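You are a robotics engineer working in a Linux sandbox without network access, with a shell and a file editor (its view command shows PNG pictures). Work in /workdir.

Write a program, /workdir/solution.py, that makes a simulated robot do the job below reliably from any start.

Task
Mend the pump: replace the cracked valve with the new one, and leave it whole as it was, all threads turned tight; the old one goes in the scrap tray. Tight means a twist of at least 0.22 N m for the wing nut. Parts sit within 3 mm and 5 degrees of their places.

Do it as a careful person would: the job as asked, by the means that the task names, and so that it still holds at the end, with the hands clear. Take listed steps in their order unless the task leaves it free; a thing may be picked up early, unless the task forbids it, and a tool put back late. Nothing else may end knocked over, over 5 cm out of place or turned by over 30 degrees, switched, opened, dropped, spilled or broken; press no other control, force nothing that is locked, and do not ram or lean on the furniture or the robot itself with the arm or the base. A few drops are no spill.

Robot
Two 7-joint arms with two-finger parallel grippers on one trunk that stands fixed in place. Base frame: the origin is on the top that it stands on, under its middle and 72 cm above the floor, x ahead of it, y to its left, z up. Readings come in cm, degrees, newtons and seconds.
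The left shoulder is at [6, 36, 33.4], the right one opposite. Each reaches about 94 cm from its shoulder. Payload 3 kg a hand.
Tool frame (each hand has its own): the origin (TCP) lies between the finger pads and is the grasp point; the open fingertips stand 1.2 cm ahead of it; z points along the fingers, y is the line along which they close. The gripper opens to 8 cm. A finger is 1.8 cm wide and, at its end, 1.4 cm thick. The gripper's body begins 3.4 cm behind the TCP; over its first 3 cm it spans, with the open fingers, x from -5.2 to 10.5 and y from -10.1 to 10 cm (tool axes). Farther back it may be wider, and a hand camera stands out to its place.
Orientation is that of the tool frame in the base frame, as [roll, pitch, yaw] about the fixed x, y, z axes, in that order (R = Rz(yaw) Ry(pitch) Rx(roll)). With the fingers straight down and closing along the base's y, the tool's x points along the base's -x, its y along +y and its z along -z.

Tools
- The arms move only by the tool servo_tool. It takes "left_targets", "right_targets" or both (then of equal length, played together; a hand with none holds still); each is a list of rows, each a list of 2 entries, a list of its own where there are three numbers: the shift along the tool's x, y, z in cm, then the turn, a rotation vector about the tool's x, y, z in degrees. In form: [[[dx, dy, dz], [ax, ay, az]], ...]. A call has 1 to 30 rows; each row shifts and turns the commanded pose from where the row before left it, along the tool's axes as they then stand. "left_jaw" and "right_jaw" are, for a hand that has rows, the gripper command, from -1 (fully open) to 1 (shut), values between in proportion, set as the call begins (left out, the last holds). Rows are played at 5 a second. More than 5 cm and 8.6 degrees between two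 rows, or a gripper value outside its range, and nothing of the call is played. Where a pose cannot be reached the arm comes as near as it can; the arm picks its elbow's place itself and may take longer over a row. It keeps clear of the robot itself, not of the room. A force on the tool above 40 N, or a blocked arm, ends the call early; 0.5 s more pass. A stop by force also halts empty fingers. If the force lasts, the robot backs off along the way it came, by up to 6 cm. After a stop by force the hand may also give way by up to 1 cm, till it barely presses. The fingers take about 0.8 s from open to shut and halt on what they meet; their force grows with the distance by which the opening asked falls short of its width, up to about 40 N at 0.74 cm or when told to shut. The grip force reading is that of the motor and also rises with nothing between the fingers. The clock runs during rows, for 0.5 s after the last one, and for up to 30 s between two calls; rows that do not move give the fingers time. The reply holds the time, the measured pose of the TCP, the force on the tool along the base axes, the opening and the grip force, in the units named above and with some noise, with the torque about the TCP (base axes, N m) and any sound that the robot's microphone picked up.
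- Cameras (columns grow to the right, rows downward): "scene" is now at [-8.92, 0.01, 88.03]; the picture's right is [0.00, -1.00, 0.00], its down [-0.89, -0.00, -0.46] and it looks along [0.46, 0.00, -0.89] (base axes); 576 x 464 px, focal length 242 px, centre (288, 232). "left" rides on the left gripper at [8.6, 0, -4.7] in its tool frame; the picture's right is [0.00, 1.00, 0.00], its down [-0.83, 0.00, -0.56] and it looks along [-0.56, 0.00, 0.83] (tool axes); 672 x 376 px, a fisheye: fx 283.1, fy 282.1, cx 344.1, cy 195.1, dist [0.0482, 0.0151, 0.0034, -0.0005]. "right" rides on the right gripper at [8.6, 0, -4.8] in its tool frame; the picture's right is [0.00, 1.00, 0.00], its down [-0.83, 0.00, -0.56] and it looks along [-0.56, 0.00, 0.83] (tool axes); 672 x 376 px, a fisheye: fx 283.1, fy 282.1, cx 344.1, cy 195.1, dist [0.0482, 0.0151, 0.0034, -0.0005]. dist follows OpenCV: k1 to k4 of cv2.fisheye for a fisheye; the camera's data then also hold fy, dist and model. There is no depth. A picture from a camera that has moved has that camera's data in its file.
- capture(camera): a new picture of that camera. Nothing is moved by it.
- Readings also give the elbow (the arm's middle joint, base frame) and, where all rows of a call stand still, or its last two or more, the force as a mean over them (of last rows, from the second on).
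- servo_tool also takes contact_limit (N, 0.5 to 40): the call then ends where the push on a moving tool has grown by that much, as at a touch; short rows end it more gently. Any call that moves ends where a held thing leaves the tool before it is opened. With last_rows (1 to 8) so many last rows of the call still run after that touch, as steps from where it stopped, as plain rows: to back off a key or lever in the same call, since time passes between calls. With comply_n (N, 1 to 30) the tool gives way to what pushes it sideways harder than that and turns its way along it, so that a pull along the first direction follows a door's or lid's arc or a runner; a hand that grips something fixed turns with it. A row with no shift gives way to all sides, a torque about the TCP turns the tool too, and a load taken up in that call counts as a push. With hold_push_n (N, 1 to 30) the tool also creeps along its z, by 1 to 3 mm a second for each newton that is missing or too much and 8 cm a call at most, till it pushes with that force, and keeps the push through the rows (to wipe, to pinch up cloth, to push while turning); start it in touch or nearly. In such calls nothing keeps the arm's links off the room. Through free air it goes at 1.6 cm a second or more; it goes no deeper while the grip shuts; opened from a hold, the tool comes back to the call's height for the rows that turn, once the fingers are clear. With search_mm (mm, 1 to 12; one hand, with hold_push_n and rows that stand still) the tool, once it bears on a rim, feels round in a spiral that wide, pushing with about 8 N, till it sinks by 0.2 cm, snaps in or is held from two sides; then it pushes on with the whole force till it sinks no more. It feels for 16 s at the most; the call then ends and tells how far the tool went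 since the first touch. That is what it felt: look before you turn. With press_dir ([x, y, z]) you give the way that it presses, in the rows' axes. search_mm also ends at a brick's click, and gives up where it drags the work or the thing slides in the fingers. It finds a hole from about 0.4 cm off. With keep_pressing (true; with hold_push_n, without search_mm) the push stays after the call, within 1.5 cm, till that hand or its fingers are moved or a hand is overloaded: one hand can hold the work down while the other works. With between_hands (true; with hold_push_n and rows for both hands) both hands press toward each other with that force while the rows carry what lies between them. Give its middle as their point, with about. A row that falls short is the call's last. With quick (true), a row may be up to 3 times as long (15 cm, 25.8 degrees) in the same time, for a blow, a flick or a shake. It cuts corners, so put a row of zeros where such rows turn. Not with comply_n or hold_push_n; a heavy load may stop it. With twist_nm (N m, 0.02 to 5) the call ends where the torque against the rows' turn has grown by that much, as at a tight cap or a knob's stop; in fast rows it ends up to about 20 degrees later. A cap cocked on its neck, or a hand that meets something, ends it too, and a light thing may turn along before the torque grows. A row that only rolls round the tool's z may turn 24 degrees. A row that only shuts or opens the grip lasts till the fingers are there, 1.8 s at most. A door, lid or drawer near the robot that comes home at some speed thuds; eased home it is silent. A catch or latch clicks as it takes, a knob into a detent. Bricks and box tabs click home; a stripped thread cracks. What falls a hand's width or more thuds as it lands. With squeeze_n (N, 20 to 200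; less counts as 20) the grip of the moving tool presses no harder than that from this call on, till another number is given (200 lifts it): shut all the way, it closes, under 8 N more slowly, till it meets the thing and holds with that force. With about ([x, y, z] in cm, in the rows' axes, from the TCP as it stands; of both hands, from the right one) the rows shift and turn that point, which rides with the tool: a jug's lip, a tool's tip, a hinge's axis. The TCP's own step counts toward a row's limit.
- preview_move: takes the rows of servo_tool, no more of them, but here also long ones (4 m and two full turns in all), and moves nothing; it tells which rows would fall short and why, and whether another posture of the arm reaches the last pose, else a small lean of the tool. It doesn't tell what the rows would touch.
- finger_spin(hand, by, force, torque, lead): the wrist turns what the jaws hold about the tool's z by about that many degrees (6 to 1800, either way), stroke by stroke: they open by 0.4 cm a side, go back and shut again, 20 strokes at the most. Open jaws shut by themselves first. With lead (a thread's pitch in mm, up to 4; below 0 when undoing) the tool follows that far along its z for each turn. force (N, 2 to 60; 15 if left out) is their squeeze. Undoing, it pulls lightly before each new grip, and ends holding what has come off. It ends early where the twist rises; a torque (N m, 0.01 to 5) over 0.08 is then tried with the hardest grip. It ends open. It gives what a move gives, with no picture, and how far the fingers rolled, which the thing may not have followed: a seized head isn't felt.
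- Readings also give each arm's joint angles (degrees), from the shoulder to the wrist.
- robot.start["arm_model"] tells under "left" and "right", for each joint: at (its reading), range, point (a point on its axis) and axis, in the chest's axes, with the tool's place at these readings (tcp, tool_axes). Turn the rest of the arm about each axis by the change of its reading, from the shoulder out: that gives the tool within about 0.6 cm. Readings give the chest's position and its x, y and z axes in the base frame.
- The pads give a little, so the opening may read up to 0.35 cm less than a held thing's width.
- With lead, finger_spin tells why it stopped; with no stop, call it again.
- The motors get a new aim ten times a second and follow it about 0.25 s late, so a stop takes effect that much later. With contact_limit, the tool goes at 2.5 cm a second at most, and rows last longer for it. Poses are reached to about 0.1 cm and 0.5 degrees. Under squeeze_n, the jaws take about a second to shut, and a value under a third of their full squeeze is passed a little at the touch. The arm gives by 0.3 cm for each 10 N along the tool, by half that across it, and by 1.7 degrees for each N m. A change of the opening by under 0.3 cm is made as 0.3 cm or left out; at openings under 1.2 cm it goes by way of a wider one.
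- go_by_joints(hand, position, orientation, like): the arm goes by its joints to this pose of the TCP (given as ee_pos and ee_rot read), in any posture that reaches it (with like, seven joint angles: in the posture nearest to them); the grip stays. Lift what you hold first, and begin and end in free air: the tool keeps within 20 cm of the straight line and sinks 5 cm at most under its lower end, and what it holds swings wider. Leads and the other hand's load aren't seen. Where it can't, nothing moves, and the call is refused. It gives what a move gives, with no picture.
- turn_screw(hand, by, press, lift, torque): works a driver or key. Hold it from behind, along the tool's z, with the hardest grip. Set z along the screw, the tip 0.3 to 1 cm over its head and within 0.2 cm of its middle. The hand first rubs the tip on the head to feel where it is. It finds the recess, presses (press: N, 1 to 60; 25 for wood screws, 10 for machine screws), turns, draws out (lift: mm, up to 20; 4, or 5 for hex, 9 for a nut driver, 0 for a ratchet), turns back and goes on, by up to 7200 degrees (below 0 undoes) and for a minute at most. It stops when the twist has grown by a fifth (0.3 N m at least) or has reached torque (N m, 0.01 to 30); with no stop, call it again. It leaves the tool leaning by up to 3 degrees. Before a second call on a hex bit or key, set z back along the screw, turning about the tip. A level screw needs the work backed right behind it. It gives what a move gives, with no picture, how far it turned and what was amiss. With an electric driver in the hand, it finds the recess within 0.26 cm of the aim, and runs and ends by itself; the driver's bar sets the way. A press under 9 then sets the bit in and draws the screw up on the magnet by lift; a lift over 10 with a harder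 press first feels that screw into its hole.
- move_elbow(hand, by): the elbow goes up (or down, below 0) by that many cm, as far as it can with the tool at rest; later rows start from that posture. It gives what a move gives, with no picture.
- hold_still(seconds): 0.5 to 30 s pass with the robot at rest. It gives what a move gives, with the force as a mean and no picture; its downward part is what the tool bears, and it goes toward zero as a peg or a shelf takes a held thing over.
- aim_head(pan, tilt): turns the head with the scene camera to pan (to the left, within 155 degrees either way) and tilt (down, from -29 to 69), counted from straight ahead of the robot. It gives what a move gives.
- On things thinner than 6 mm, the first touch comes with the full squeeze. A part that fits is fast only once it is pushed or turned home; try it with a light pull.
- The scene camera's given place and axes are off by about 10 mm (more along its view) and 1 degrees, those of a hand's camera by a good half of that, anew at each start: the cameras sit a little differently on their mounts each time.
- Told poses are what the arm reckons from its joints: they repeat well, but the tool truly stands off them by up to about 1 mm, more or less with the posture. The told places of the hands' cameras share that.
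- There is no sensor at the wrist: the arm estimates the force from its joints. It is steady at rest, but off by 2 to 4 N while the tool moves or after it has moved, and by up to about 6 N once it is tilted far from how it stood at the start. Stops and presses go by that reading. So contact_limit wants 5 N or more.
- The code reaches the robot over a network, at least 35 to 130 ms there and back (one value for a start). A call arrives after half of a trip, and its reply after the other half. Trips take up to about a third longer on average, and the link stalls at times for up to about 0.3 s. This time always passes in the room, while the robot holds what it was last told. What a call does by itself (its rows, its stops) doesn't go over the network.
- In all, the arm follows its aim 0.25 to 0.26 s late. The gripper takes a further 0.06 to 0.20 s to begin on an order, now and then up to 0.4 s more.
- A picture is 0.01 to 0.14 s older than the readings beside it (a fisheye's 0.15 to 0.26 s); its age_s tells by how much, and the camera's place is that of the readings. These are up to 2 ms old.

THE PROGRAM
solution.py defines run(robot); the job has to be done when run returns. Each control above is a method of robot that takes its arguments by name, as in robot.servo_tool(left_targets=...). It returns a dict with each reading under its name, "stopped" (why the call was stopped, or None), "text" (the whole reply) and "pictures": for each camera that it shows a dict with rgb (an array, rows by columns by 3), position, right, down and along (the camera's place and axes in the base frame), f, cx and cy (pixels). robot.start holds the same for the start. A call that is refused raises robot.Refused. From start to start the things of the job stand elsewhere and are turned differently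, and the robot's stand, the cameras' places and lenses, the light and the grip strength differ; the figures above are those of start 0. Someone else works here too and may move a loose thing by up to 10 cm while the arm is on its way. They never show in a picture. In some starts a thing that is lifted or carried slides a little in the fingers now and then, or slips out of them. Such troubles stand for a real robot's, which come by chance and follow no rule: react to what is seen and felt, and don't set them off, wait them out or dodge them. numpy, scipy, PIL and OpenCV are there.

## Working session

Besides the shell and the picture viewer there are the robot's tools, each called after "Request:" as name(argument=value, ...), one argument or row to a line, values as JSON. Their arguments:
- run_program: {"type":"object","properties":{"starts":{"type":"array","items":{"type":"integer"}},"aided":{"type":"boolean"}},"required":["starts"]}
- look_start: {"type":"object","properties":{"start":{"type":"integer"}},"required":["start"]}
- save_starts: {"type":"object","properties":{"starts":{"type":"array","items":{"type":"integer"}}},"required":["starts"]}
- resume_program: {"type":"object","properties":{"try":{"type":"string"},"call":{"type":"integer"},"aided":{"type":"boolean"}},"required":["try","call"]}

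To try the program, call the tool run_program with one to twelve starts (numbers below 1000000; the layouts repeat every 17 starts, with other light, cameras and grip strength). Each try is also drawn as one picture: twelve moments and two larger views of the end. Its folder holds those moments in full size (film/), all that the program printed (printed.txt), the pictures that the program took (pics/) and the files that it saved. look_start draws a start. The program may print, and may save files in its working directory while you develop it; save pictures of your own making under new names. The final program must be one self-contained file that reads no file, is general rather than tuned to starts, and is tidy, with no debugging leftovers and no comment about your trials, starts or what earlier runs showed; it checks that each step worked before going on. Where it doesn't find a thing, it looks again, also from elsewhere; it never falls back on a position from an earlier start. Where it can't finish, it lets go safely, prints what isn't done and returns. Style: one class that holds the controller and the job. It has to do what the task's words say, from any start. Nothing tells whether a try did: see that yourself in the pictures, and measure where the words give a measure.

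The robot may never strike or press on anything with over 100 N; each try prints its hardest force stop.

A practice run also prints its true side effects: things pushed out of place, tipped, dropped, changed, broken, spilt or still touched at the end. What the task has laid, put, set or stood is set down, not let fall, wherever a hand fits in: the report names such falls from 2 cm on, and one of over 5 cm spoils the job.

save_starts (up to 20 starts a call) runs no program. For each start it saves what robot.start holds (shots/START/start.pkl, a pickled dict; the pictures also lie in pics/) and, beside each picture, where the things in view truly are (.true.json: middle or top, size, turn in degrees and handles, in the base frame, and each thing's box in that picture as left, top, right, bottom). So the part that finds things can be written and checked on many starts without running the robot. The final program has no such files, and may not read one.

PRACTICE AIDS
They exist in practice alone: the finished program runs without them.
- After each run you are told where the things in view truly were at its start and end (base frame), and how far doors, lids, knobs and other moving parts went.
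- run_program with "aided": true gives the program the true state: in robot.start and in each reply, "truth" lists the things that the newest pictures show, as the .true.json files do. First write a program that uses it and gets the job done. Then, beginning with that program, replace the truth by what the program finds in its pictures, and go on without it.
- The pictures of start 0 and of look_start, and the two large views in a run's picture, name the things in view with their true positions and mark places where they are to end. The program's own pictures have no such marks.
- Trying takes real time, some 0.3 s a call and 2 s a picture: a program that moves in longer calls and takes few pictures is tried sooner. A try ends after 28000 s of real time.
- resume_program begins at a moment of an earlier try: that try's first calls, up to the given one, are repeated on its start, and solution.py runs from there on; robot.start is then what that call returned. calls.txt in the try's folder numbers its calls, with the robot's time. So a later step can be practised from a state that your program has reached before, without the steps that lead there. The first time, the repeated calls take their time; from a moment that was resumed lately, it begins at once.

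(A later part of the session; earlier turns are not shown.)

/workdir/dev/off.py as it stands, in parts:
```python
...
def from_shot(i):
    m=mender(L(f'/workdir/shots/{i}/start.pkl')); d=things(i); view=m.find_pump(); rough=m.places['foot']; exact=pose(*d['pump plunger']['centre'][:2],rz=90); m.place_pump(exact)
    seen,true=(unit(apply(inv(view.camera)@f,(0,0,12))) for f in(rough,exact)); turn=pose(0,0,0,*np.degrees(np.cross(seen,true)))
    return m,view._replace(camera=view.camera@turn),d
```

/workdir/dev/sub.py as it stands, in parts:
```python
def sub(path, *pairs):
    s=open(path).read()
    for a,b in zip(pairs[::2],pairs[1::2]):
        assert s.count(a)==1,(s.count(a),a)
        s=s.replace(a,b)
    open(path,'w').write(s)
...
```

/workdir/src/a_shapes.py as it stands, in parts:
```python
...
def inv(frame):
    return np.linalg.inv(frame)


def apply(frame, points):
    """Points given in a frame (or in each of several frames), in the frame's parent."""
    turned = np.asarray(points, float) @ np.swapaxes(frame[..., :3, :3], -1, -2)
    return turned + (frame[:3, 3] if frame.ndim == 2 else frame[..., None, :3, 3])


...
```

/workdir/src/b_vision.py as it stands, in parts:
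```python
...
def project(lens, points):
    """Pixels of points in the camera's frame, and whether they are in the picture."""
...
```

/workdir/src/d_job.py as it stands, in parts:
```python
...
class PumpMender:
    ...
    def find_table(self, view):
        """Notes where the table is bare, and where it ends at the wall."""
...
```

```bash
cd /workdir; sed -n 420,870p src/d_job.py
```

```text
    def outlooks(self, last):
        """Views of the table: from the hand round a pose, if one is given, then from the head and from farther off."""
        near = [] if last is None else [(*last[:2, 3], 22, heading(self.tool) + turn) for turn in (0, 120, -120)]
        wide = [(22, -13, 32, 170), (24, 9, 32, 120), (38, -12, 32, 0), (29, -33, 32, 260), (37, 16, 32, 50)]
        if last is None:
            yield self.look('scene')
        for x, y, z, yaw in near + wide:
            spots = [[hand_at((x, y, z + higher), yaw + turn) @ pose(x=8)] for higher in (0, 6, 12) for turn in (0, -25, 25)]
            if self.approach(spots, 0.5 * np.arange(9), self.width) is not None:
                yield self.look()
                yield self.look('scene')

    def find(self, name, last=None):
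        """Looks for a thing from here if it was here last, and then all over the table."""
        if last is not None:
            view = self.look()
            for span in (2, 13):
                if self.sight(name, view, last, span):
                    return
                self.upset.update({name} & set(PARTS))
        if not any(self.sight(name, view) for view in self.outlooks(last)):
            raise RuntimeError(f'cannot find the {name}')

    def trace(self, name):
        """Finds a part that has left the fingers: in its seat if it was over that, else on the table."""
        last, seat = self.released[name], self.seat(name)
        if level_gap(last, seat) < 2.5:
            for _ in range(3):
                if level_gap(self.tool, seat) < 3 and self.sight_seat(name, self.look()):
                    self.fitted.append(name)
                    self.upset.discard(name)
                    break
                turns = np.arange(0, 360, 20)
                self.reach([[hand_at(seat[:3, 3] + (0, 0, PARTS[name].height + 4), heading(self.tool) + turn)]
                            for turn in turns], 0.05 * np.abs(np.abs(wrap(turns)) - 50), PARTS[name].opening)
            else:
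                self.upset.add(name)
        if name not in self.fitted:
            self.find(name, last)
        del self.released[name]

    # ---------------------------------------------------------------------------------- surveying

    def find_pump(self):
        """Finds the pump roughly with the head's camera; gives that view."""
        pan, tilt = self.state['head pan, tilt']
        for aim in (None, (0, 65), (30, 60), (-30, 60)):
            if aim:
                self.call('aim_head', pan=aim[0], tilt=aim[1])
            view = self.look('scene')
            view = view._replace(hidden=shadow_mask(view.lens, view.camera, view.robot[len(MAST):]))
            frame, score, _ = locate(self.pump_model(), [pose(20, 0, rz=yaw) for yaw in range(0, 360, 10)],
                                     (26, 36, 0), 1.0, [(0, 0, 10)], view, ON_TABLE)
            if score > 0.3:
                self.place_pump(frame)
                return view
        raise RuntimeError('cannot find the pump')

    def calibrate(self):
        """Looks at the pump from several sides, and so learns its exact place and how the hand's camera sits."""
        model, views, sights = self.pump_model(), [], []
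        for yaw in (70, 160, 115, 90, 180):
            above = self.places['foot'][:3, 3]
            self.reach([[hand_at(above + (0, 0, 34), yaw + turn) @ pose(x=back)]
                        for back in (4, 8, 12) for turn in (0, -15, 15)], 0.5 * np.arange(9), 8.0)
            view = self.screened(self.look(), self.fitted, self.places['foot'])
            guesses = [self.places['foot'] @ pose(rz=turn) for turn in (-8, -4, 0, 4, 8)]
            frame, score, share = locate(model, guesses, (6, 6, 2.4), 0.6, [(0, 0, 4)], view, (1, 1, 1, 1, 1, 2))
            if score > 0.3 and share > 0.6:
                views.append(view)
                sights.append(frame)
                self.place_pump(pose(*frame[:2, 3], rz=bearing(frame[:3, 0])))
            if len(views) == 3:
                break
        else:
            raise RuntimeError('cannot see the pump well enough')

        def misfit(guess):
            corners, pump = block((-6, 6), (-3, 3), (2, 20)), pose(*guess[:2], rz=guess[2])
            return np.concatenate([guess[3:], *(6 * (apply(view.camera @ pose(*guess[3:]) @ inv(view.camera) @ frame, corners)
                                                    - apply(pump, corners)).ravel() for view, frame in zip(views, sights))])

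        best = least_squares(misfit, np.r_[twist(self.places['foot'])[[0, 1, 5]], np.zeros(6)], loss='soft_l1').x
        views = [view._replace(camera=view.camera @ pose(*best[3:])) for view in views]
        frame, change, share = fit(model, pose(*best[:2], rz=best[2]), views, (1, 1, 0.001, 0.01, 0.01, 2), (0.5,) * 6)
        if share < 0.6:
            raise RuntimeError('the views of the pump do not agree')
        self.mounts['right'] = self.mounts['right'] @ pose(*best[3:]) @ pose(*change)
        self.place_pump(frame)

    def find_table(self, view):
        """Notes where the table is bare, and where it ends at the wall."""
        spots = lattice((40, 40, 0), 1) + (50, -15, 0)
        cells, seen = in_sight(self.screened(view), spots)
        top = seen & (cv2.blur(view.colours['table'], (5, 5))[cells] > 0.2)
        self.bare = spots[cKDTree(spots[~top]).query(spots)[0] > 6]
        if not len(self.bare):
            raise RuntimeError('cannot see a free place on the table')
        self.wall = self.bare[:, 0].max() + 6

    def survey(self):
        view = self.find_pump()
        self.find_table(view)
        rough = self.places['foot']
        self.park_left_arm(self.seat('far nut'))
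        self.calibrate()
        exact = self.places['foot']
        seen, true = (unit(apply(inv(view.camera) @ frame, (0, 0, 12))) for frame in (rough, exact))
        turn = pose(0, 0, 0, *np.degrees(np.cross(seen, true)))
        self.mounts['scene'] = self.mounts['scene'] @ turn
        view = view._replace(camera=view.camera @ turn)
        for name in ('leaflet', 'new valve', 'tray'):
            if not self.sight(name, view):
                self.find(name)
        self.find_table(view)

    # ----------------------------------------------------------------------------------- handling

    def holds(self, name, place):
        """The poses of the hand that can take a part which rests like this, the best first, and their costs."""
        if tilt_of(place) < 15:
            wanted = self.seat_grips.get(kind(name), [])
            grips, costs = grips_for(name, (0, -20, 20, -30, 30, 40, 50), (0, -10, 10))
            return place @ np.array(wanted + grips), [0] * len(wanted) + [4 + cost for cost in costs]
        toward = bearing(place[:3, 2] if tilt_of(place) < 165 else place[:3, 1])
        ways = [(180, -27), (0, 40), (180, -18), (0, 30), (180, -9), (0, 15), (180, 0), (0, 0)]
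        waist = apply(place, (0, 0, FALLEN[kind(name)].height))
        hands = [hand_at(waist, toward + turn, pitch) @ pose(z=-0.4) for turn, pitch in ways]
        tips = block((-0.95, 0.95), (0,), (1.25,))
        hands = [up(hand, max(0.25 - apply(hand, tips)[:, 2].min(), 0)) for hand in hands]
        return hands, [0.5 * index + (6 if name in TALL and not turn else 0) for index, (turn, _) in enumerate(ways)]

    def take(self, name, goal, jaws):
        """Comes down on a part, shuts the fingers on it and makes sure that they hold it."""
        self.settle(up(goal, self.tool[2, 3] - goal[2, 3]))
        self.move(up(goal, min(3.0, self.tool[2, 3] - goal[2, 3])), 2.0)
        self.move(goal, 1.0, contact_limit=12)
        self.play([self.tool], right_jaw=1)
        if abs(self.width - jaws.width) > 0.5 or self.width < 0.2:
            self.set_jaws(jaws.opening)
            self.upset.update({name} - set(self.fitted))
            raise RuntimeError(f'the fingers missed the {name}')
        off_centre = (inv(self.tool) @ goal)[1, 3]
        return inv(self.places[name]) @ self.tool @ pose(y=off_centre)

    def hold(self, name, grip):
        self.held, self.grip, self.held_width = name, grip, self.width
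        del self.places[name]

    def let_go(self, way):
        """Opens the fingers and draws the hand back."""
        self.release()
        self.set_jaws(min(self.width + 1.8, 8.0))
        self.move(self.tool @ pose(z=-way), 2.0)

    def pick(self, name):
        """Takes a part off the table, wherever it is by now."""
        for _ in range(TRIES):
            jaws = FALLEN[kind(name)] if name in self.upset else PARTS[name]
            hands, costs = self.holds(name, self.places[name])
            if level_gap(self.places[name], pose(*LEFT_SHOULDER)) < 22:
                self.park_left_arm(self.places[name])
            index = self.reach([descent(hand, 6.0) for hand in hands], costs, jaws.opening, [name, 'table'])
            self.find(name, self.places[name])
            again = self.holds(name, self.places[name])[0]
            if len(again) == len(hands) and close(again[index], up(self.tool, -6.0), 1.0, 10):
                self.hold(name, self.take(name, again[index], jaws))
                self.rise(3.0)
                return
        raise RuntimeError(f'the {name} is never where it was seen')

    def set_down(self, target):
        """Lowers the held part onto a pose that it is over, till it touches."""
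        self.sight_load(self.look())
        if tilt_of(target) > 5:
            self.upset.add(self.held)
        self.move(up(target @ self.grip, 1.0), 1.5)
        self.play(straight(self.tool, up(target @ self.grip, -0.05), 0.25), contact_limit=6)
        self.let_go(6.0)

    def routes_down(self, targets, height):
        """For each pose of the held part, the hand's way down to it and back out."""
        return [descent(target @ self.grip, height) + [target @ self.grip @ pose(z=-6)] for target in targets]

    def put_aside(self):
        """Stands the held part on bare table, away from the rest, and turned so that it can well be taken again.
        Where the hand would have to lean too far for that, the part is left as upright as may be."""
        name, spots = self.held, self.bare
        costs = 0.1 * np.linalg.norm(spots[:, :2] - PARTS[name].aside, axis=1)
        costs += 2 * ((31 if name in TALL else 36) - np.linalg.norm(spots - SHOULDER, axis=1)).clip(0)
        costs += 2 * (spots[:, 0] + 15 - self.wall).clip(0)
        for other, place in self.places.items():
            wanted = 22 if name in TALL or other in TALL else 12 if other == 'tray' else 8
            costs = costs + (wanted - np.linalg.norm(spots[:, :2] - place[:2, 3], axis=1)).clip(0)
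        best = np.argsort(costs)[:200:12]
        lean = unit(np.cross(self.grip[:3, 2], (0, 0, -1))) * (180 - tilt_of(self.grip))
        parts = (0,) if np.linalg.norm(lean) < 15 else (0, 1) if name in TALL else np.linspace(0, 1, 9)
        targets, totals = [], []
        for yaw, part in product(range(0, 360, 20), parts):
            turn = pose(rz=yaw) @ pose(0, 0, 0, *part * lean)
            again = self.holds(name, self.resting(name, turn, spots[best[0]]))[0][0]
            targets += [self.resting(name, turn, spots[index]) for index in best]
            totals += list(costs[best] + 0.15 * tilt_of(turn) + wrist_strain(again)
                           + 0.005 * abs(wrap(heading(turn @ self.grip) - heading(self.tool))))
        self.set_down(targets[self.reach(self.routes_down(targets, 4.0), totals, self.width, ['table'])])

    def scrap(self):
        """Lays the held valve in the tray, leaning the hand where the arm is cramped."""
        ways = list(product(((0, 0), (2, 1), (2, -1), (-2, 1), (-2, -1)), range(0, 360, 15), (0, 15, 30, 40, -15, -30)))
        costs = [0.06 * abs(pitch) + 0.2 * np.hypot(*spot) for spot, _, pitch in ways]
        for _ in range(TRIES):
            tray = self.places['tray']
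            targets = [self.resting(self.held, hand_at((0, 0, 0), yaw, pitch) @ inv(self.grip),
                                    apply(tray, (*spot, FLOORS['tray'][1]))) for spot, yaw, pitch in ways]
            index = self.reach(self.routes_down(targets, 8.0), costs, self.width + 1.3, ['table'])
            self.find('tray', tray)
            if close(tray, self.places['tray'], 0.7, 10) and close(self.tool, targets[index] @ self.grip, 9, 5):
                self.set_down(targets[index])
                return
        raise RuntimeError('the tray is never where it was seen')

    def pull_out(self, name):
        """Takes a part by its grip and draws it straight up out of the pump."""
        part = PARTS[name]
        grips, costs = grips_for(name)
        index = self.reach([descent(self.places[name] @ grip, part.clear) for grip in grips], costs, part.opening,
                           self.fitted)
        if name in NUTS:
            self.check_nut(name)
        else:
            self.sight_pump(self.look())
        self.seat_grips.setdefault(kind(name), [grips[index]])
        self.hold(name, self.take(name, self.places[name] @ grips[index], part))
        self.fitted.remove(name)
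        top = up(self.tool, part.clear)
        if self.play(straight(self.tool, up(self.tool, part.entry + 0.3), 0.4), contact_limit=8 if name in NUTS else 25):
            self.let_go(4.0)
        else:
            self.move(top, 2.0)

    def insert(self):
        """Lowers the held part into its seat in the pump; with a grip that does not allow that, puts it aside."""
        name, part = self.held, PARTS[self.held]
        self.park_left_arm(self.seat('far nut'))
        ways = list(product(range(0, 360, 5), (72, 48))) if name in NUTS else [(0, 0)]
        seats = [self.seat(name) @ pose(rz=yaw) for yaw, _ in ways]
        routes = [descent(seat @ self.grip, part.clear) + stroke(seat, self.grip, turn, 24)[1:]
                  for seat, (_, turn) in zip(seats, ways)]
        costs = [0.003 * abs(wrap(heading(route[0]) - heading(self.tool))) - 0.1 * turn
                 for route, (_, turn) in zip(routes, ways)]
        index = self.approach(routes, costs, part.opening, self.fitted) if tilt_of(self.grip) > 163 else None
        if index is None:
            self.put_aside()
            return

        def goal(height=0.0):
            return up(self.seat(name) @ pose(rz=ways[index][0]) @ self.grip, height)

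        def height_left():
            view = self.look()
            self.sight_load(view)
            self.sight_pump(view)
            return self.tool[2, 3] - goal()[2, 3]

        self.settle(goal(height_left()))
        for _ in range(TRIES):
            self.move(goal(part.entry + 1.0), 2.0)
            height_left()
            self.settle(goal(part.entry + 0.5), 0.05)
            self.play(straight(self.tool, goal(-0.1), 0.25 if part.entry < 5 else 0.5), contact_limit=7)
            if self.tool[2, 3] - goal()[2, 3] > 0.25:
                self.play([self.tool], hold_push_n=8, search_mm=3, press_dir=(-self.tool[2, :3]).tolist())
            if height_left() < 0.3:
                self.let_go(part.clear)
                return
            self.rise(goal(part.entry + 1.0)[2, 3] - self.tool[2, 3])
        raise RuntimeError(f'the {name} does not go into its place')

    # --------------------------------------------------------------------------------------- nuts

    def check_nut(self, name):
        """Measures a nut from where the hand is; gives its pose."""
        if not self.sight_seat(name, self.look()):
            raise RuntimeError(f'cannot see the {name}')
        return self.places[name]

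    def dip(self, name):
        """Lowers the shut fingertips between a nut's wings. Gives the hand's pose that would put them on its axis,
        and the point of their orbit at which they are."""
        axis = pose(*self.seat(name)[:2, 3], 21.0)
        ways = list(product(range(0, 360, 5), (0, -10, -20)))
        leans = [np.radians(pitch) for _, pitch in ways]
        hands = [hand_at((0, 0, 0), bearing(self.places['foot'][:3, 0]) + yaw, pitch)
                 @ pose(z=(0.7 + 0.9 * np.sin(lean)) / np.cos(lean) - 1.2) for (yaw, pitch), lean in zip(ways, leans)]
        routes = [[up(axis @ hand, 4), *orbit(axis @ hand, np.arange(0.125, 1, 0.25))] for hand in hands]
        costs = [0.08 * abs(pitch) + (wrap(yaw, 90) / 20) ** 2 + 0.002 * abs(wrap(heading(hand) - heading(self.tool)))
                 for (yaw, pitch), hand in zip(ways, hands)]
        hand = hands[self.reach(routes, costs, NUT.opening, self.fitted)]
        nut = self.check_nut(name)
        hand = pose(*nut[:2, 3], 21.0) @ hand
        start = wrap(bearing(nut[:3, 0]) + 90 - heading(hand), 180) / 360
        spot = orbit(hand, [start])[0]
        self.set_jaws(0)
        self.settle(up(spot, self.tool[2, 3] - spot[2, 3]))
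        self.move(spot, 1.0, contact_limit=10)
        return hand, start

    def crank(self, hand, start, end, rows_per_turn, **options):
        """Takes the fingertips round the hub, so that they push a wing ahead of them."""
        return self.play(orbit(hand, np.linspace(start, end, int(abs(end - start) * rows_per_turn) + 2)[1:]), **options)

    def leave_nut(self, name):
        """Eases off the nut, rises and looks at it; gives its height."""
        push = np.array(self.state['right_contact_force']) * (1, 1, 0)
        self.play([pose(*0.03 * push) @ self.tool] + straight(self.tool, up(self.tool, 4.0), 2.0))
        self.set_jaws(NUT.opening)
        return self.check_nut(name)[2, 3]

    def unscrew(self, name):
        """Turns a nut off its thread, and leaves its wings in line with the hand."""
        hand, start = self.dip(name)
        end = round(start + NUT_TURNS + 1.1) - 0.12
        stopped = self.crank(hand, start, start + 0.35, 40) or self.crank(hand, start + 0.35, end, 15)
        if self.leave_nut(name) < YOKE_TOP + 0.35 or stopped:
            raise RuntimeError(f'the {name} does not come loose')

    def run_down(self, name, turns, force=10):
        """Turns a nut on by so many turns, or till it resists with that force; says whether it did resist."""
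        hand, start = self.dip(name)
        stopped = self.crank(hand, start, start - turns - 0.15, 20 if force < 20 else 60, contact_limit=force)
        if self.leave_nut(name) > YOKE_TOP + 0.35:
            raise RuntimeError(f'the {name} is not down on the yoke')
        return bool(stopped)

    def tighten(self, name, torque):
        """Grips a nut by its hub and turns it on, stroke by stroke, till it resists with this torque.
        Where the hand has no room to turn, the fingertips push the wing instead."""
        ways = list(product((0, 180, -20, 160), (0, -10), (96, 72, 48, 24)))
        grips = [hand_at((0, 0, NUT.height), yaw, pitch) for yaw, pitch, _ in ways]
        costs = [0.05 * abs(pitch) - 0.04 * (turn - wrap(yaw, 180)) + 0.05 * abs(wrap(yaw, 180)) for yaw, pitch, turn in ways]
        for _ in range(TRIES):
            nut = self.places[name]
            routes = [[up(nut @ grip, 4), *stroke(nut, grip, turn, 24)] for grip, (*_, turn) in zip(grips, ways)]
            index = self.approach(routes, costs, NUT.opening, self.fitted)
            if index is None:
                if self.run_down(name, 0.5, force=28):
                    return
                continue
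            if not close(self.check_nut(name), nut, 1.0, 8):
                continue
            self.take(name, self.places[name] @ grips[index], NUT)
            for _ in range(ways[index][2] // 6):
                stopped = self.play([nudged(self.tool, np.array([0, 0, 0, 0, 0, -6]))] * 3)
                tight = self.state['right_ft_torque'][2] > torque
                if tight or stopped:
                    break
            self.set_jaws(NUT.opening)
            self.rise(4.0)
            if self.check_nut(name)[2, 3] < YOKE_TOP + 0.35 and tight:
                return
        raise RuntimeError(f'the {name} does not get tight')

    # -------------------------------------------------------------------------------------- steps

    def stands_aside(self, name):
        return name not in self.upset and level_gap(self.places[name], self.places['foot']) > 18

    def lies_in_tray(self, name):
        middle = apply(inv(self.places['tray']) @ self.places[name], self.skins[name].mean(0))
        return (np.abs(middle[:2]) < (4.2, 3.2)).all()

    def sits_in_pump(self, name):
        return name in self.fitted and (name in NUTS or close(self.places[name], self.seat(name), 0.4, 5))

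    def bring(self, name, arrived, deliver):
        """Fetches a part, from the pump or from the table, and delivers it, till it is seen to have arrived."""
        for _ in range(TRIES):
            if name in self.released:
                self.trace(name)
            if name in self.places and arrived(name):
                return
            if name in self.fitted:
                if name in NUTS:
                    self.unscrew(name)
                self.pull_out(name)
            elif not self.held:
                self.pick(name)
            if self.held:
                deliver()
        raise RuntimeError(f'the {name} does not stay where it is put')

    def withdraw(self):
        self.rise(8.0)

    def steps(self):
        def take_out(name):
            return f'take out the {name}', partial(self.bring, name, self.stands_aside, self.put_aside)

        def put_in(name):
            return f'put in the {name}', partial(self.bring, name, self.sits_in_pump, self.insert)

        def tighten(name, torque):
            return f'tighten the {name}', partial(self.tighten, name, torque)

        return [('find the things', self.survey),
                take_out('plunger'), take_out('near nut'), take_out('far nut'), take_out('barrel'),
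                ('scrap the old valve', partial(self.bring, 'old valve', self.lies_in_tray, self.scrap)),
                put_in('new valve'), put_in('barrel'),
                put_in('far nut'), ('run the far nut down', partial(self.run_down, 'far nut', NUT_TURNS)),
                put_in('near nut'), ('run the near nut down', partial(self.run_down, 'near nut', NUT_TURNS + 2)),
                tighten('near nut', 0.4), tighten('far nut', 0.55), tighten('near nut', 0.55),
                put_in('plunger'), ('clear the hand', self.withdraw)]

    def back_off(self):
        """After a trouble: opens fingers that carry nothing, and goes back up to where the hand came from."""
        if not self.held and self.width > 0.5 and self.state['right_finger_force'] > 10:
            self.set_jaws(min(self.width + 1.5, 8.0))
        self.play(straight(self.tool, up(self.tool, max(self.trail[-1][2, 3] - self.tool[2, 3], 0)), 2.0))
        self.raise_elbow()

    def attempt(self, what, step):
        """Tries a step several times; says whether it worked."""
        for again in range(TRIES):
            try:
                if again:
                    self.back_off()
                step()
                return True
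            except (RuntimeError, self.robot.Refused) as trouble:
                print(f'Trying to {what}: {trouble}')
        return False

    def give_up(self):
        """Sets down what the hand holds and draws the hand away."""
        self.back_off()
        if self.held:
            self.put_aside()
        self.withdraw()

    def run(self):
        steps = self.steps()
        while steps and self.attempt(*steps[0]):
            steps.pop(0)
        if steps:
            self.attempt('let go', self.give_up)
        print('Not done: ' + ', '.join(what for what, _ in steps) if steps else 'The pump is mended.')


def run(robot):
    PumpMender(robot).run()
```

```bash
cd /workdir; cat src/z_dev.py; echo ------; cat dev/mock.py; echo ------; cat dev/t5.py; echo -----; cat dev/t3.py; echo ----; cat dev/off.py; cat dev/sub.py
```

```text
# ======================================================================== development harness
import os, pickle, sys, time, json, traceback, inspect
np.set_printoptions(precision=2, suppress=True, linewidth=220)
LOG = None
def log(*a):
    print(*a, file=LOG, flush=True)
def f6(T):
    return '-' if T is None else str(twist(T).round(2))
class Proxy:
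    def __init__(s, robot): s.r = robot; s.n = 0; s.start = robot.start; s.Refused = robot.Refused
    def __getattr__(s, name):
        def f(**k):
            s.n += 1
            try: out = getattr(s.r, name)(**k)
            except s.Refused as e:
                log(f'#{s.n} {name} REFUSED {e}'); raise
            who = [fr.function for fr in inspect.stack(0)[1:9] if fr.function not in ('call', 'play', 'travel', 'f', 'attempt', 'run', '<genexpr>')][:3]
            extra = ' | '.join(l for l in out.get('text', '').split('\n') if l and not l.startswith(('left_', 'right_', 't:', 'chest', 'head pan', 'right joints allow')))
            opts = {a: (round(b, 2) if isinstance(b, float) else b) for a, b in k.items() if a not in ('right_targets', 'position', 'orientation', 'like')}
            if name == 'servo_tool' or name in ('move_elbow', 'go_by_joints', 'finger_spin'):
                log(f"#{s.n} {out['t']:.1f} {'<'.join(who)} {name if name != 'servo_tool' else len(k.get('right_targets', []))} {opts or ''} p{out['right_ee_pos']} r{out['right_ee_rot']} F{out['right_contact_force']} Tz{out['right_ft_torque'][2]} w{out['right_grip_width']} g{out['right_finger_force']} q{np.round(out['right_joint angles']).astype(int)} {'STOP ' + str(out['stopped']) if out['stopped'] else ''} {extra[:260]}")
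            elif name == 'preview_move':
                if 'every row' not in extra: log(f'#{s.n} preview {extra[:200]}')
            elif extra and name != 'capture': log(f'#{s.n} {name} {extra[:200]}')
            return out
        return f
_locate, _fit = locate, fit
def mname(model):
    return next((k for k, v in MODELS.items() if v is model), '?')
def locate(model, guesses, spans, *a):
    t = time.process_time(); out = _locate(model, guesses, spans, *a)
    log(f'      locate {mname(model)} span {spans} -> {f6(out[0])} score {out[1]:.2f} share {out[2]:.2f} cpu {time.process_time() - t:.1f}')
    if DEV.views: DEV.views[-1]['fits'].append((mname(model), list(DEV.fitted), tuple(out)))
    return out
KEEP = ('mounts', 'table_tints', 'places', 'fitted', 'seat_grips', 'held', 'grip', 'bare', 'released', 'upset', 'held_width', 'wall', 'trail')
class Dev(PumpMender):
    def __init__(s, robot):
        global LOG, DEV
        LOG = open('log.txt', 'w'); DEV = s
        super().__init__(Proxy(robot)); s.views = []; s.skip = None
        if robot.start['t'] > 0.5:
            snap = pickle.load(open(open('/workdir/dev/resume.txt').read().strip(), 'rb'))
            if 'state' in snap: snap = dict(snap['state'], n=snap['n'], what=None)
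            s.robot.n, s.skip = snap.pop('n'), snap.pop('what'); s.__dict__.update(snap)
    def snapshot(s, what):
        state = {k: v for k, v in s.__dict__.items() if k not in ('robot', 'state', 'skins', 'limits', 'views', 'skip')}
        pickle.dump(dict(state, n=s.robot.n, what=what), open(f'snap_{s.robot.n}.pkl', 'wb'))
    def steps(s):
        steps = super().steps()
        if s.skip: steps = steps[[w for w, _ in steps].index(s.skip):]
        def wrapped(what, step):
            def go():
                log(f'=== {what} (snap_{s.robot.n}) t={s.state["t"]} cpu={time.process_time():.0f}'); s.snapshot(what)
                try: step()
                except Exception as e:
                    log('!!! ', repr(e), [f'{f.name}:{f.lineno}' for f in traceback.extract_tb(e.__traceback__)][1:]); raise
                finally: s.flush()
            return go
        return [(w, wrapped(w, f)) for w, f in steps]
    def flush(s):
        for v in s.views: pickle.dump(v, open(f'view_{v["n"]}.pkl', 'wb'))
        s.views = []
    def look(s, camera='right'):
        s.flush(); v = super().look(camera); truth = s.state.get('truth') or []
        s.views.append(dict(n=s.robot.n, lens=dict(v.lens), camera=v.camera, robot=v.robot, tool=s.tool, width=s.width, truth=truth, fits=[], name=camera, state=pickle.loads(pickle.dumps({k: getattr(s, k) for k in KEEP})), q=s.joints, ql=s.state['left_joint angles']))
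        log(f'   view_{s.robot.n} {camera} ' + ' '.join(f"{t['name'].split()[-1] if 'valve' not in t['name'] else t['name'][:3]}{t.get('centre', t.get('top'))}/{t['yaw']:.0f}/{t.get('tilt', 0):.0f}".replace(' ', '') for t in truth if t['name'] != 'leaflet'))
        return v
    def sight_pump(s, view):
        before = s.places['foot']; super().sight_pump(view); log('      pump', f6(s.places['foot']), 'same' if before is s.places['foot'] else '')
    def sight_load(s, view):
        before = s.grip; log('      load expected at', f6(s.tool @ inv(before))); super().sight_load(view); log('      load moved in hand by', f6(inv(s.grip) @ before))
        if s.views: s.views[-1]['fits'].append((s.held, list(s.fitted), (s.tool @ inv(s.grip), 0, 0)))
    def calibrate(s):
        super().calibrate(); log('      calibrated', f6(s.places['foot']), 'mount', f6(s.mounts['right']))
    def approach(s, routes, costs, opening, touching=()):
        t = time.process_time(); i = super().approach(routes, costs, opening, touching)
        if i is None: log('      reach NONE of', len(routes), 'best room', s.rooms_along(routes, opening, touching).max().round(1)); return i
        g = min(routes[i], key=lambda T: round(T[2, 3], 2))
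        r = s.rehearse(s.joints[None], [routes[i]], opening, touching).min()
        log(f'      reach {g[:3, 3]} yaw {heading(g) % 360:.0f} lean {twist(inv(hand_at((0, 0, 0), heading(g))) @ g)[3:5]} room {r:.1f} of {len(routes)} cpu {time.process_time() - t:.1f}')
        return i
    def sight(s, name, view, *a):
        ok = super().sight(name, view, *a); T = s.places.get(name)
        log(f'      sight {name}', f'{T[:3, 3]} yaw {bearing(T[:3, 0]):.0f} tilt {tilt_of(T):.0f}' if ok else 'NONE', 'upset' if name in s.upset else '')
        if s.views: s.views[-1]['fits'].append((name, list(s.fitted), (T if ok else np.eye(4), 0, 0)))
        return ok
    def sight_seat(s, name, view):
        ok = super().sight_seat(name, view); log(f'      seat {name}', f6(inv(s.seat(name)) @ s.places[name]) if ok else 'NONE'); return ok
def run(robot):
    global TRIES
    d = Dev(robot)
    try: d.run()
    except Exception as e:
        log(traceback.format_exc()); print('CRASH', repr(e)[:150])
    finally:
        d.flush(); import resource; log('END', d.state['t'], 'cpu', time.process_time(), 'MB', resource.getrusage(0).ru_maxrss // 1024)
------
"""kinematic mock: checks planning only"""
import sys,json,pickle,time,traceback,inspect
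exec(''.join(open(f'/workdir/src/{n}.py').read() for n in ('a_shapes','b_vision','c_arm','d_job')))
np.set_printoptions(precision=1,suppress=True,linewidth=200)
def things(i):
    d={}
    for t in json.load(open(f'/workdir/shots/{i}/pics/000_scene.true.json'))['things']: d.setdefault(t['name'],t)
    return d
class Robot:
    class Refused(Exception): pass
    def __init__(s,i):
        s.start=pickle.load(open(f'/workdir/shots/{i}/start.pkl','rb')); s.q=np.array(s.start['right_joint angles']); s.ql=s.start['left_joint angles']; s.w=8; s.t=0; s.lim=np.array(s.start['arm_model']['right']['range']); s.next_w=0; s.tz=0
    def out(s,stopped=None):
        T=link_frames(s.q)[8]
        return {'right_ee_pos':T[:3,3],'right_ee_rot':Rotation.from_matrix(T[:3,:3]).as_euler('xyz',degrees=True),'right_joint angles':s.q,'left_joint angles':s.ql,'right_grip_width':s.w,'stopped':stopped,'text':'','right_contact_force':[0,0,0],'right_ft_torque':[0,0,s.tz],'right_finger_force':0}
    def servo_tool(s,right_targets,right_jaw=None,**k):
        T=link_frames(s.q)[8]; assert len(right_targets)<=30
        for a,b in right_targets:
            assert np.linalg.norm(a)<=5 and np.linalg.norm(b)<=8.6,(a,b)
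            T=T@pose(*a,*b); s.q=follow(s.q[None],T[None],s.lim,4)[0][0]; s.t+=.2
        s.t+=.6; s.tz+=.1
        if right_jaw is not None: s.w=max(4*(1-right_jaw),s.next_w if right_jaw==1 else 0); s.tz=0
        return s.out()
    def preview_move(s,**k): return {'text':'ok'}
    def hold_still(s,**k): s.t+=.5; return s.out()
    def go_by_joints(s,hand,position,orientation,like):
        if hand=='left': s.ql=like
        else: s.q=np.array(like); s.nj=getattr(s,'nj',0)+1
        s.t+=3; return s.out()
class M(PumpMender):
    def __init__(s,i):
        super().__init__(Robot(i)); s.d=things(i); s.i=i; s.log=[]; s.rng=np.random.default_rng(i); s.asides=0
    def look(s,camera='right'): return None
    def survey(s):
        d=s.d; s.place_pump(pose(*d['pump plunger']['centre'][:2],0,rz=90)); s.park_left_arm(s.seat('far nut'))
        for n in NUTS: s.places[n]=up(s.places[n],-.72)
        for yaw in (70,160,115):
            above=s.places['foot'][:3,3]
            s.reach([[hand_at(above+(0,0,34),yaw+turn)@pose(x=back)] for back in(4,8,12) for turn in(0,-15,15)],0.5*np.arange(9),8.0)
        s.places['leaflet']=pose(*d['leaflet']['centre'][:2],0,rz=d['leaflet']['yaw']+180); s.places['new valve']=pose(*d['new valve']['centre'][:2],rz=d['new valve']['yaw']+180); s.places['tray']=pose(*d['scrap']['top'][:2],0,rz=d['scrap']['yaw'])
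        s.bare=lattice((10,27,0),1)+(34,-17,0)
    def sight_pump(s,v): pass
    def sight_load(s,v): pass
    def sight_seat(s,name,v):
        if name in s.released: s.places[name]=s.released[name]
        return True
    def crank(s,hand,start,end,*a,**k):
        r=super().crank(hand,start,end,*a,**k); n=min(NUTS,key=lambda n:np.linalg.norm((s.seat(n)-hand)[:2,3]))
        s.places[n]=pose(*s.seat(n)[:2,3],19.62 if end>start else 18.9,rz=heading(hand)+360*end+np.sign(end-start)*(35+s.rng.uniform(-15,15))); return r
    def sight(s,name,*a):
        if name in s.released:
            T=s.released[name]; t=tilt_of(T); c=apply(T,s.skins[name].mean(0))*(1,1,0); ax=bearing(T[:3,2])+90
            if t<{'nut':38,'valve':75}.get(kind(name),8): s.places[name]=s.resting(name,pose(rz=bearing(T[:3,0])),c); s.upset.discard(name)
            else: r=min(FALLEN[kind(name)].rests,key=lambda r:abs(r[0]-t)); s.places[name]=s.resting(name,pose(rz=ax)@pose(rx=r[0])@pose(rz=r[1]),c)
        return True
    def take(s,name,goal,jaws):
        s.robot.next_w=jaws.width; g=super().take(name,goal,jaws); s.robot.next_w=0; return g
    def put_aside(s): s.asides+=1; super().put_aside()
    def approach(s,routes,costs,opening,touching=(),**k):
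        t=time.time(); who=[f.function for f in inspect.stack(0)[1:4] if f.function!='reach'][0]
        i=super().approach(routes,costs,opening,touching,**k)
        if i is None: s.log.append(f'   {who:10s} {str(s.held):9s} NONE best room {s.rooms_along(routes,opening,touching).max():.1f}')
        else:
            g=min(routes[i],key=lambda T:round(T[2,3],2)); r=s.rehearse(s.joints[None],[routes[i]],opening,touching).min()
            s.log.append(f'   {who:10s} {str(s.held):9s} {g[:3,3]} yaw {heading(g)%360:.0f}->{heading(routes[i][-1])%360:.0f} lean {twist(inv(hand_at((0,0,0),heading(g)))@g)[3:5]} room {r:.1f} q {s.joints.round()} t {s.robot.t:.0f} cpu {time.time()-t:.1f}')
            s.q3=max(getattr(s,'q3',0),abs(s.joints[2])); s.worst=min(getattr(s,'worst',9),r)
        if '-v' in sys.argv: print(s.log.pop(),flush=True)
        return i
def one(i):
    m=M(i)
    try:
        for w,f in m.steps(): f()
        return f"{i} ok {round(m.robot.t)} worst {m.worst:.1f} reposes {getattr(m.robot,'nj',0)} qmax3 {m.q3:.0f} asides {m.asides} none {[l.split()[0] for l in m.log if 'NONE' in l]} cpu {time.process_time():.0f}"
    except RuntimeError as e: return f"{i} FAIL {e} {[f.name for f in traceback.extract_tb(e.__traceback__)][2:]}\n"+'\n'.join(m.log[-2:])
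if __name__=='__main__':
    from multiprocessing import Pool
    ids=[int(a) for a in sys.argv[1:] if a!='-v']
    for r in (Pool(2,maxtasksperchild=1).map(one,ids,1) if len(ids)>1 else map(one,ids)): print(r)
------
exec(open('/workdir/dev/off.py').read())
out=[]
for i in range(17):
    m,view,d=from_shot(i); m.find_table(view); out.append((i,int(m.places['foot'][0,3]),m.wall,len(m.bare)))
print(out)
def truth(d,name):
    key={'old valve':'cracked valve','tray':'scrap tray','plunger':'pump plunger','barrel':'pump barrel'}.get(name,'wing nut' if 'nut' in name else name)
    return [t for t in d['truth'] if t['name']==key]
for p,name in (('019_start104/view_178','old valve'),('019_start105/view_179','old valve'),('019_start117/view_176','old valve'),('019_start102/view_327','old valve'),('019_start110/view_79','near nut'),('019_start115/view_86','near nut'),*((f'019_start102/view_{n}','tray') for n in (177,187,198,208,219,322))):
    m,view,d=from_view(f'/workdir/runs/{p}.pkl'); last=m.released.get(name,m.places.get(name))
    for span in (2,13,0):
        LAST.clear(); ok=m.sight(name,view,last,span); b=max((r for r,t in LAST),key=merit)
        print(p,name,span,ok,twist(m.places[name])[:3] if ok else '',f'tilt {tilt_of(b.frame):.0f} yaw {bearing(b.frame[:3,0]):.0f} sc {b.score:.2f} sh {b.share:.2f} t {sum(t for r,t in LAST):.1f}',[(t['centre'],t['yaw'],t.get('tilt')) for t in truth(d,name)][-1:])
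        if ok: break
-----
exec(open('/workdir/dev/off.py').read())
import re
def at_snap(run,n):
    m=mender(); s=L(f'/workdir/runs/{run}/snap_{n}.pkl'); m.__dict__.update(s)
    ls=[l for l in open(f'/workdir/runs/{run}/log.txt') if re.match(r'#\d+ [\d.]+ .* p\[',l) and int(l.split()[0][1:])<=n]; l=ls[-1]
    g=lambda k:[float(x) for x in re.search(rf' {k}\[([^]]*)\]',l).group(1).replace(',',' ').split()]
    vs=sorted((int(re.search(r'view_(\d+)',p).group(1)),p) for p in glob.glob(f'/workdir/runs/{run}/view_*.pkl')); d=L([p for k,p in vs if k<=n][-1])
    m.state={'right_ee_pos':g('p'),'right_ee_rot':g('r'),'right_joint angles':g('q'),'left_joint angles':d['ql'],'right_grip_width':float(re.search(r' w([\d.]+)',l).group(1))}
    return m
if __name__=='__main__':
  for run,n in (('019_start103',191),('019_start113',179)):
    m=at_snap(run,n); print(twist(m.tool),heading(m.tool),m.joints,m.room(m.joints[None],m.width,()))
    target=hand_at((17.4,-2.5,8.35),100)
    for h in (12,19,26,33):
      for b in (0,12):
        w=swing_over(m.tool,target,wrap(100-heading(m.tool)),h,b); print(h,b,m.rehearse(m.joints[None],[w],m.width)[0].round(1))
----
"""offline: the real class on saved pictures"""
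exec(open('/workdir/dev/lib.py').read()); exec(open('/workdir/src/d_job.py').read())
LAST=[]
_locate=locate
def locate(*a):
    t=time.time(); r=_locate(*a); LAST.append((r,time.time()-t)); return r
def last():
    (T,sc,sh),t=LAST[-1]; return f'{twist(T)[[0,1,2,5]].round(2)} tilt {tilt_of(T):.1f} sc {sc:.2f} sh {sh:.2f} {t:.1f}s'
class Still:
    def __init__(s,start): s.start=start
    def capture(s,camera): return {}
    def hold_still(s,**k): return {}
_m=None
def mender(st=None):
    global _m
    import copy
    if _m is None: _m=PumpMender(Still(L('/workdir/shots/0/start.pkl')))
    m=copy.copy(_m); m.mounts={'scene':np.eye(4),'right':np.eye(4)}; m.table_tints={}; m.places={}; m.fitted=list(_m.fitted)
    if st: m.state=dict(st)
    return m
def from_view(path):
    v,d=V(path); m=mender(); m.__dict__.update(d['state']); T=d['tool']
    m.state={'right_ee_pos':T[:3,3],'right_ee_rot':Rotation.from_matrix(T[:3,:3]).as_euler('xyz',degrees=True),'right_joint angles':d['q'],'left_joint angles':d['ql'],'right_grip_width':d['width'],'pictures':{d['name']:d['lens']}}
    return m,m.look(d['name']),d
def from_shot(i):
    m=mender(L(f'/workdir/shots/{i}/start.pkl')); d=things(i); view=m.find_pump(); rough=m.places['foot']; exact=pose(*d['pump plunger']['centre'][:2],rz=90); m.place_pump(exact)
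    seen,true=(unit(apply(inv(view.camera)@f,(0,0,12))) for f in(rough,exact)); turn=pose(0,0,0,*np.degrees(np.cross(seen,true)))
    return m,view._replace(camera=view.camera@turn),d
def sub(path, *pairs):
    s=open(path).read()
    for a,b in zip(pairs[::2],pairs[1::2]):
        assert s.count(a)==1,(s.count(a),a)
        s=s.replace(a,b)
    open(path,'w').write(s)
J='/workdir/src/d_job.py'; A='/workdir/src/a_shapes.py'; B='/workdir/src/b_vision.py'; C='/workdir/src/c_arm.py'; Z='/workdir/src/z_dev.py'
```

```bash
cd /workdir; export OMP_NUM_THREADS=1; cat > dev/t6.py <<'EOF'
exec(open('/workdir/dev/off.py').read())
from PIL import Image
tiles=[]
for i in (0,1,4,15,14,12):
    m,view,d=from_shot(i); m.find_table(view)
    im=view.lens['rgb'].copy()
    px,ok=project(view.lens,apply(inv(view.camera),m.bare))
    for p in px[ok]: cv2.circle(im,tuple(p.round().astype(int)),0,(255,0,0),-1)
    for x in (60,65,70):
        px,ok=project(view.lens,apply(inv(view.camera),np.array([(x,y,0) for y in range(-55,55,3)])))
        for p in px[ok]: cv2.circle(im,tuple(p.round().astype(int)),0,(0,0,255),-1)
    tiles.append(im)
Image.fromarray(np.vstack([np.hstack(tiles[:3]),np.hstack(tiles[3:])])).save('/tmp/a.png')
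EOF
python dev/t6.py; nproc; free -g | head -2
```

```text
1
               total        used        free      shared  buff/cache   available
Mem:               3           0           3           0           0           3
```

View /tmp/a.png

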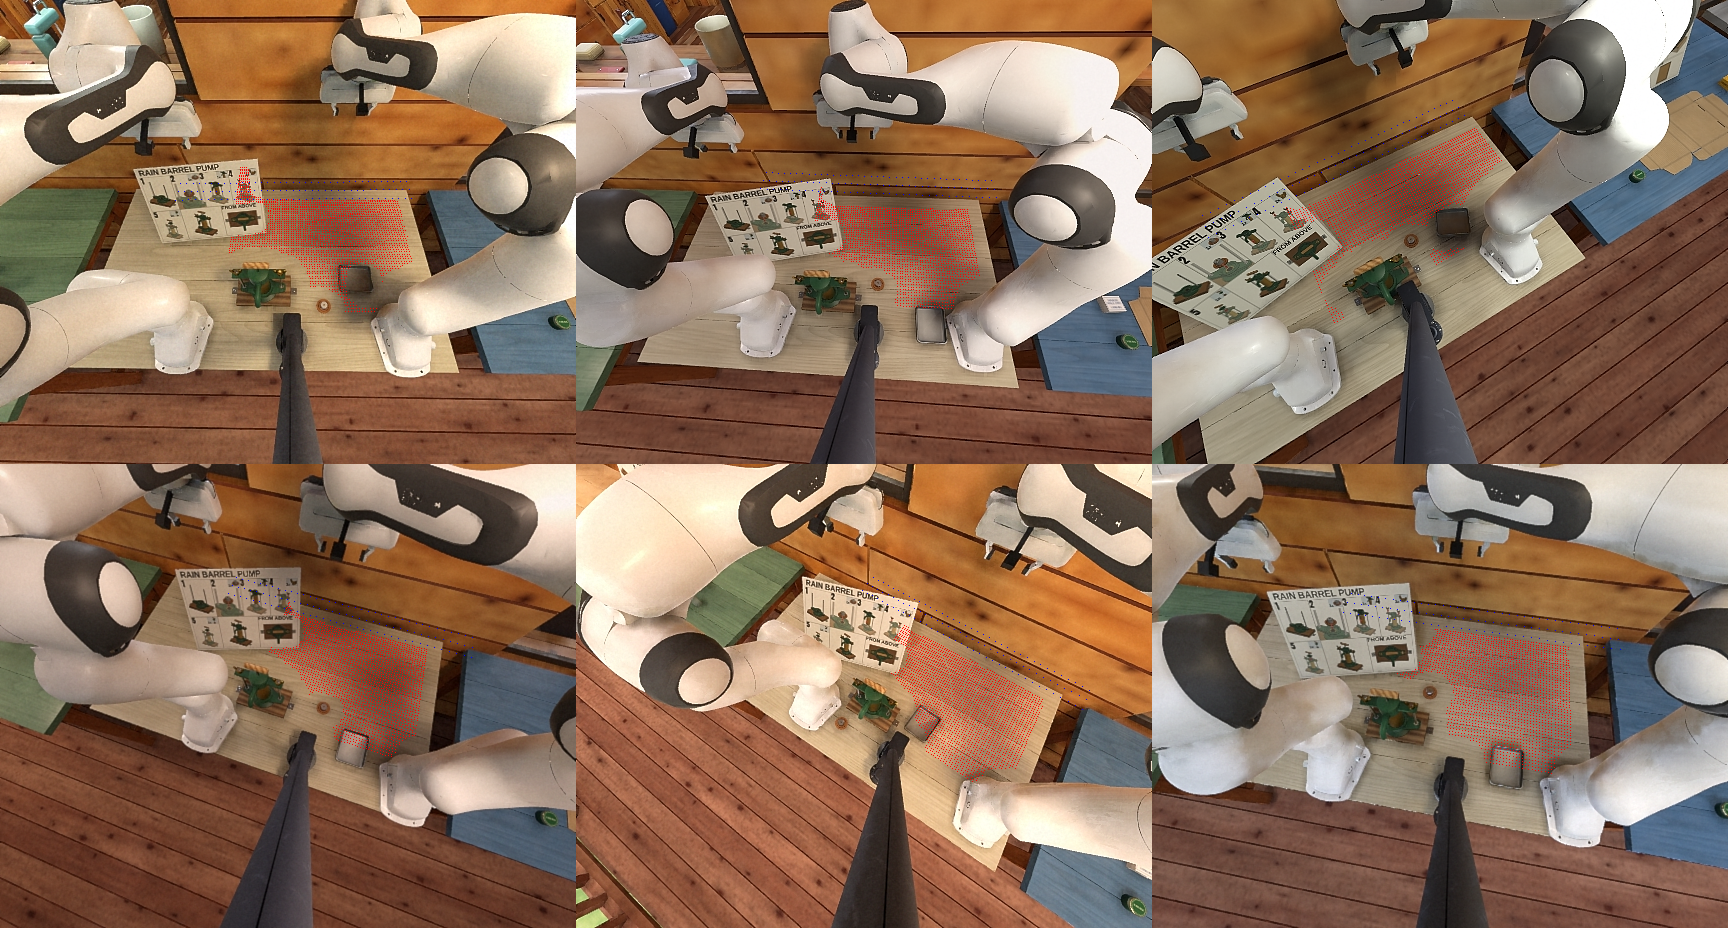

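```bash
cd /workdir; export OMP_NUM_THREADS=1; cat > /tmp/e.py <<'EOF'
exec(open('/workdir/dev/sub.py').read())
sub(J,"        self.wall = self.bare[:, 0].max() + 6\n","        self.wall = np.median([self.bare[self.bare[:, 1] == y, 0].max() for y in set(self.bare[:, 1])]) + 6\n")
EOF
python /tmp/e.py; cat dev/lib.py; cat dev/show.py; grep -n "sight tray" runs/019_start*/log.txt | awk -F: '{print $1}' | uniq -c
```

```text
import pickle,json,sys,glob,time
exec(''.join(open(f'/workdir/src/{n}.py').read() for n in ('a_shapes','b_vision','c_arm')))
np.set_printoptions(precision=2,suppress=True,linewidth=200)
def L(p): return pickle.load(open(p,'rb'))
def told(p):
    T=np.eye(4); T[:3,:3]=Rotation.from_matrix(np.column_stack([p['right'],p['down'],p['along']])).as_matrix(); T[:3,3]=p['position']; return T
def grid(*spans):
    return np.stack(np.meshgrid(*spans,indexing='ij'),-1).reshape(-1,len(spans))
def mkview(p,mount=np.eye(4),clouds=(),table=None):
    im=cv2.GaussianBlur(p['rgb'].astype(np.float32),(0,0),0.6); C=told(p)@mount
    v=View(p,C,im,None,(),shadow_mask(p,C,clouds))
    if table is None:
        cells,seen=in_sight(v,grid(np.arange(0,46,1.),np.arange(-40,20,1.),[0]))
        table=np.median(tints(im[cells][seen]),0)
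    return v._replace(colours=colour_chances(im,table,25 if 'dist' in p else 7)),table
def draw(v,items,s=2,col=(255,0,255)):
    im=cv2.resize(v.lens['rgb'][:,:,::-1],None,fx=s,fy=s,interpolation=cv2.INTER_CUBIC)
    for model,T in items:
        ln=outline(model,T,v,3/s*1.5); P=apply(T,ln.points); px,_=project(v.lens,apply(inv(v.camera),P))
        for u in px[in_sight(v,P)[1]]: cv2.circle(im,tuple(np.round(((u+.5)*s-.5)*16).astype(int)),10,col,-1,cv2.LINE_AA,4)
    return im
PAL={'table':(180,200,200),'green':(0,200,0),'wood':(30,80,140),'brass':(0,230,255),'orange':(0,120,255),'rust':(0,0,200),'rubber':(120,0,120),'steel':(255,120,0),'paper':(255,255,255)}
def classes(v): return sum(v.colours[k][...,None]*np.array(c) for k,c in PAL.items() if k in v.colours).astype(np.uint8)
def montage(ims,cols,out='/tmp/a.png'):
    H=max(i.shape[0] for i in ims); W=max(i.shape[1] for i in ims); M=np.zeros((H*((len(ims)+cols-1)//cols),W*cols,3),np.uint8)
    for k,i in enumerate(ims): M[H*(k//cols):H*(k//cols)+i.shape[0],W*(k%cols):W*(k%cols)+i.shape[1]]=i
    cv2.imwrite(out,M)
def things(i):
    d={}
    for t in json.load(open(f'/workdir/shots/{i}/pics/000_scene.true.json'))['things']: d.setdefault(t['name'],t)
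    return d
PUMP=MODELS['foot']+placed(MODELS['barrel'],pose(z=5.4))+placed(MODELS['plunger'],pose(z=9.9))
def robot_clouds(st):
    out=list(MAST)
    for h,M in(('right',np.eye(4)),('left',MIRROR)):
        c=ball_centres(M@link_frames(st[h+'_joint angles'])); out+=[p+r*BALL_CORNERS for p,r,l in zip(c,BALL_RADIUS,BALL_LINK)]
    return out
def clouds(model,T): return [apply(T,p.corners) for p in model]
def spots(x0,x1,y0,y1,s): return grid(np.arange(x0,x1+.01,s),np.arange(y0,y1+.01,s),[0])
def toolT(p):
    T=np.eye(4); T[:3,:3]=p['tool'][1]; T[:3,3]=p['tool'][0]; return T
def finger_clouds(tool,w): return [apply(tool@pose(rz=a)@pose(y=w/2),q.corners) for a in(0,180) for q in MODELS['finger']]
def cube(h,s,hz=0): return grid(np.arange(-h,h+.001,s),np.arange(-h,h+.001,s),np.arange(-hz,hz+.001,s))
def V(path):
    d=L(path); p=d['lens']; im=cv2.GaussianBlur(p['rgb'].astype(np.float32),(0,0),0.6)
    v=View(p,d['camera'],im,None,d['robot'],shadow_mask(p,d['camera'],d['robot']))
    t=d['state']['table_tints'][d['name']]
    return v._replace(colours=colour_chances(im,t,25 if 'dist' in p else 7)),d
"""show.py run n[:x0,y0,x1,y1] ...: saved views with the fits drawn"""
exec(open('/workdir/dev/lib.py').read())
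ims=[]
for a in sys.argv[2:]:
    run,a=(a.split('/') if '/' in a else (sys.argv[1],a))
    n,*box=a.split(':'); v,d=V(f'/workdir/runs/{run}/view_{n}.pkl'); v=v._replace(hidden=v.hidden&False)
    items=[(MODELS[m],o[0]) for m,f,o in d['fits'] if m in MODELS]
    if box and box[0]=='f':
        c=project(v.lens,apply(inv(v.camera),apply(items[-1][1],(0,0,1))))[0]; box=[int(c[0])-60,int(c[1])-50,int(c[0])+60,int(c[1])+50]
    elif box: box=[int(x) for x in box[0].split(',')]
    s=max(1,int(500/(box[2]-box[0]))) if box else 1
    im=draw(v,items,s)
    if box: im=im[max(box[1],0)*s:box[3]*s,max(box[0],0)*s:box[2]*s]
    cv2.putText(im,n,(5,20),0,.6,(0,0,255),2); ims.append(im)
montage(ims,3 if ims[0].shape[1]<600 else 2)
     47 runs/019_start102/log.txt
      5 runs/019_start103/log.txt
      2 runs/019_start104/log.txt
      3 runs/019_start105/log.txt
      1 runs/019_start106/log.txt
      1 runs/019_start107/log.txt
      2 runs/019_start110/log.txt
      3 runs/019_start113/log.txt
      2 runs/019_start114/log.txt
      1 runs/019_start115/log.txt
      2 runs/019_start116/log.txt
      3 runs/019_start117/log.txt
```

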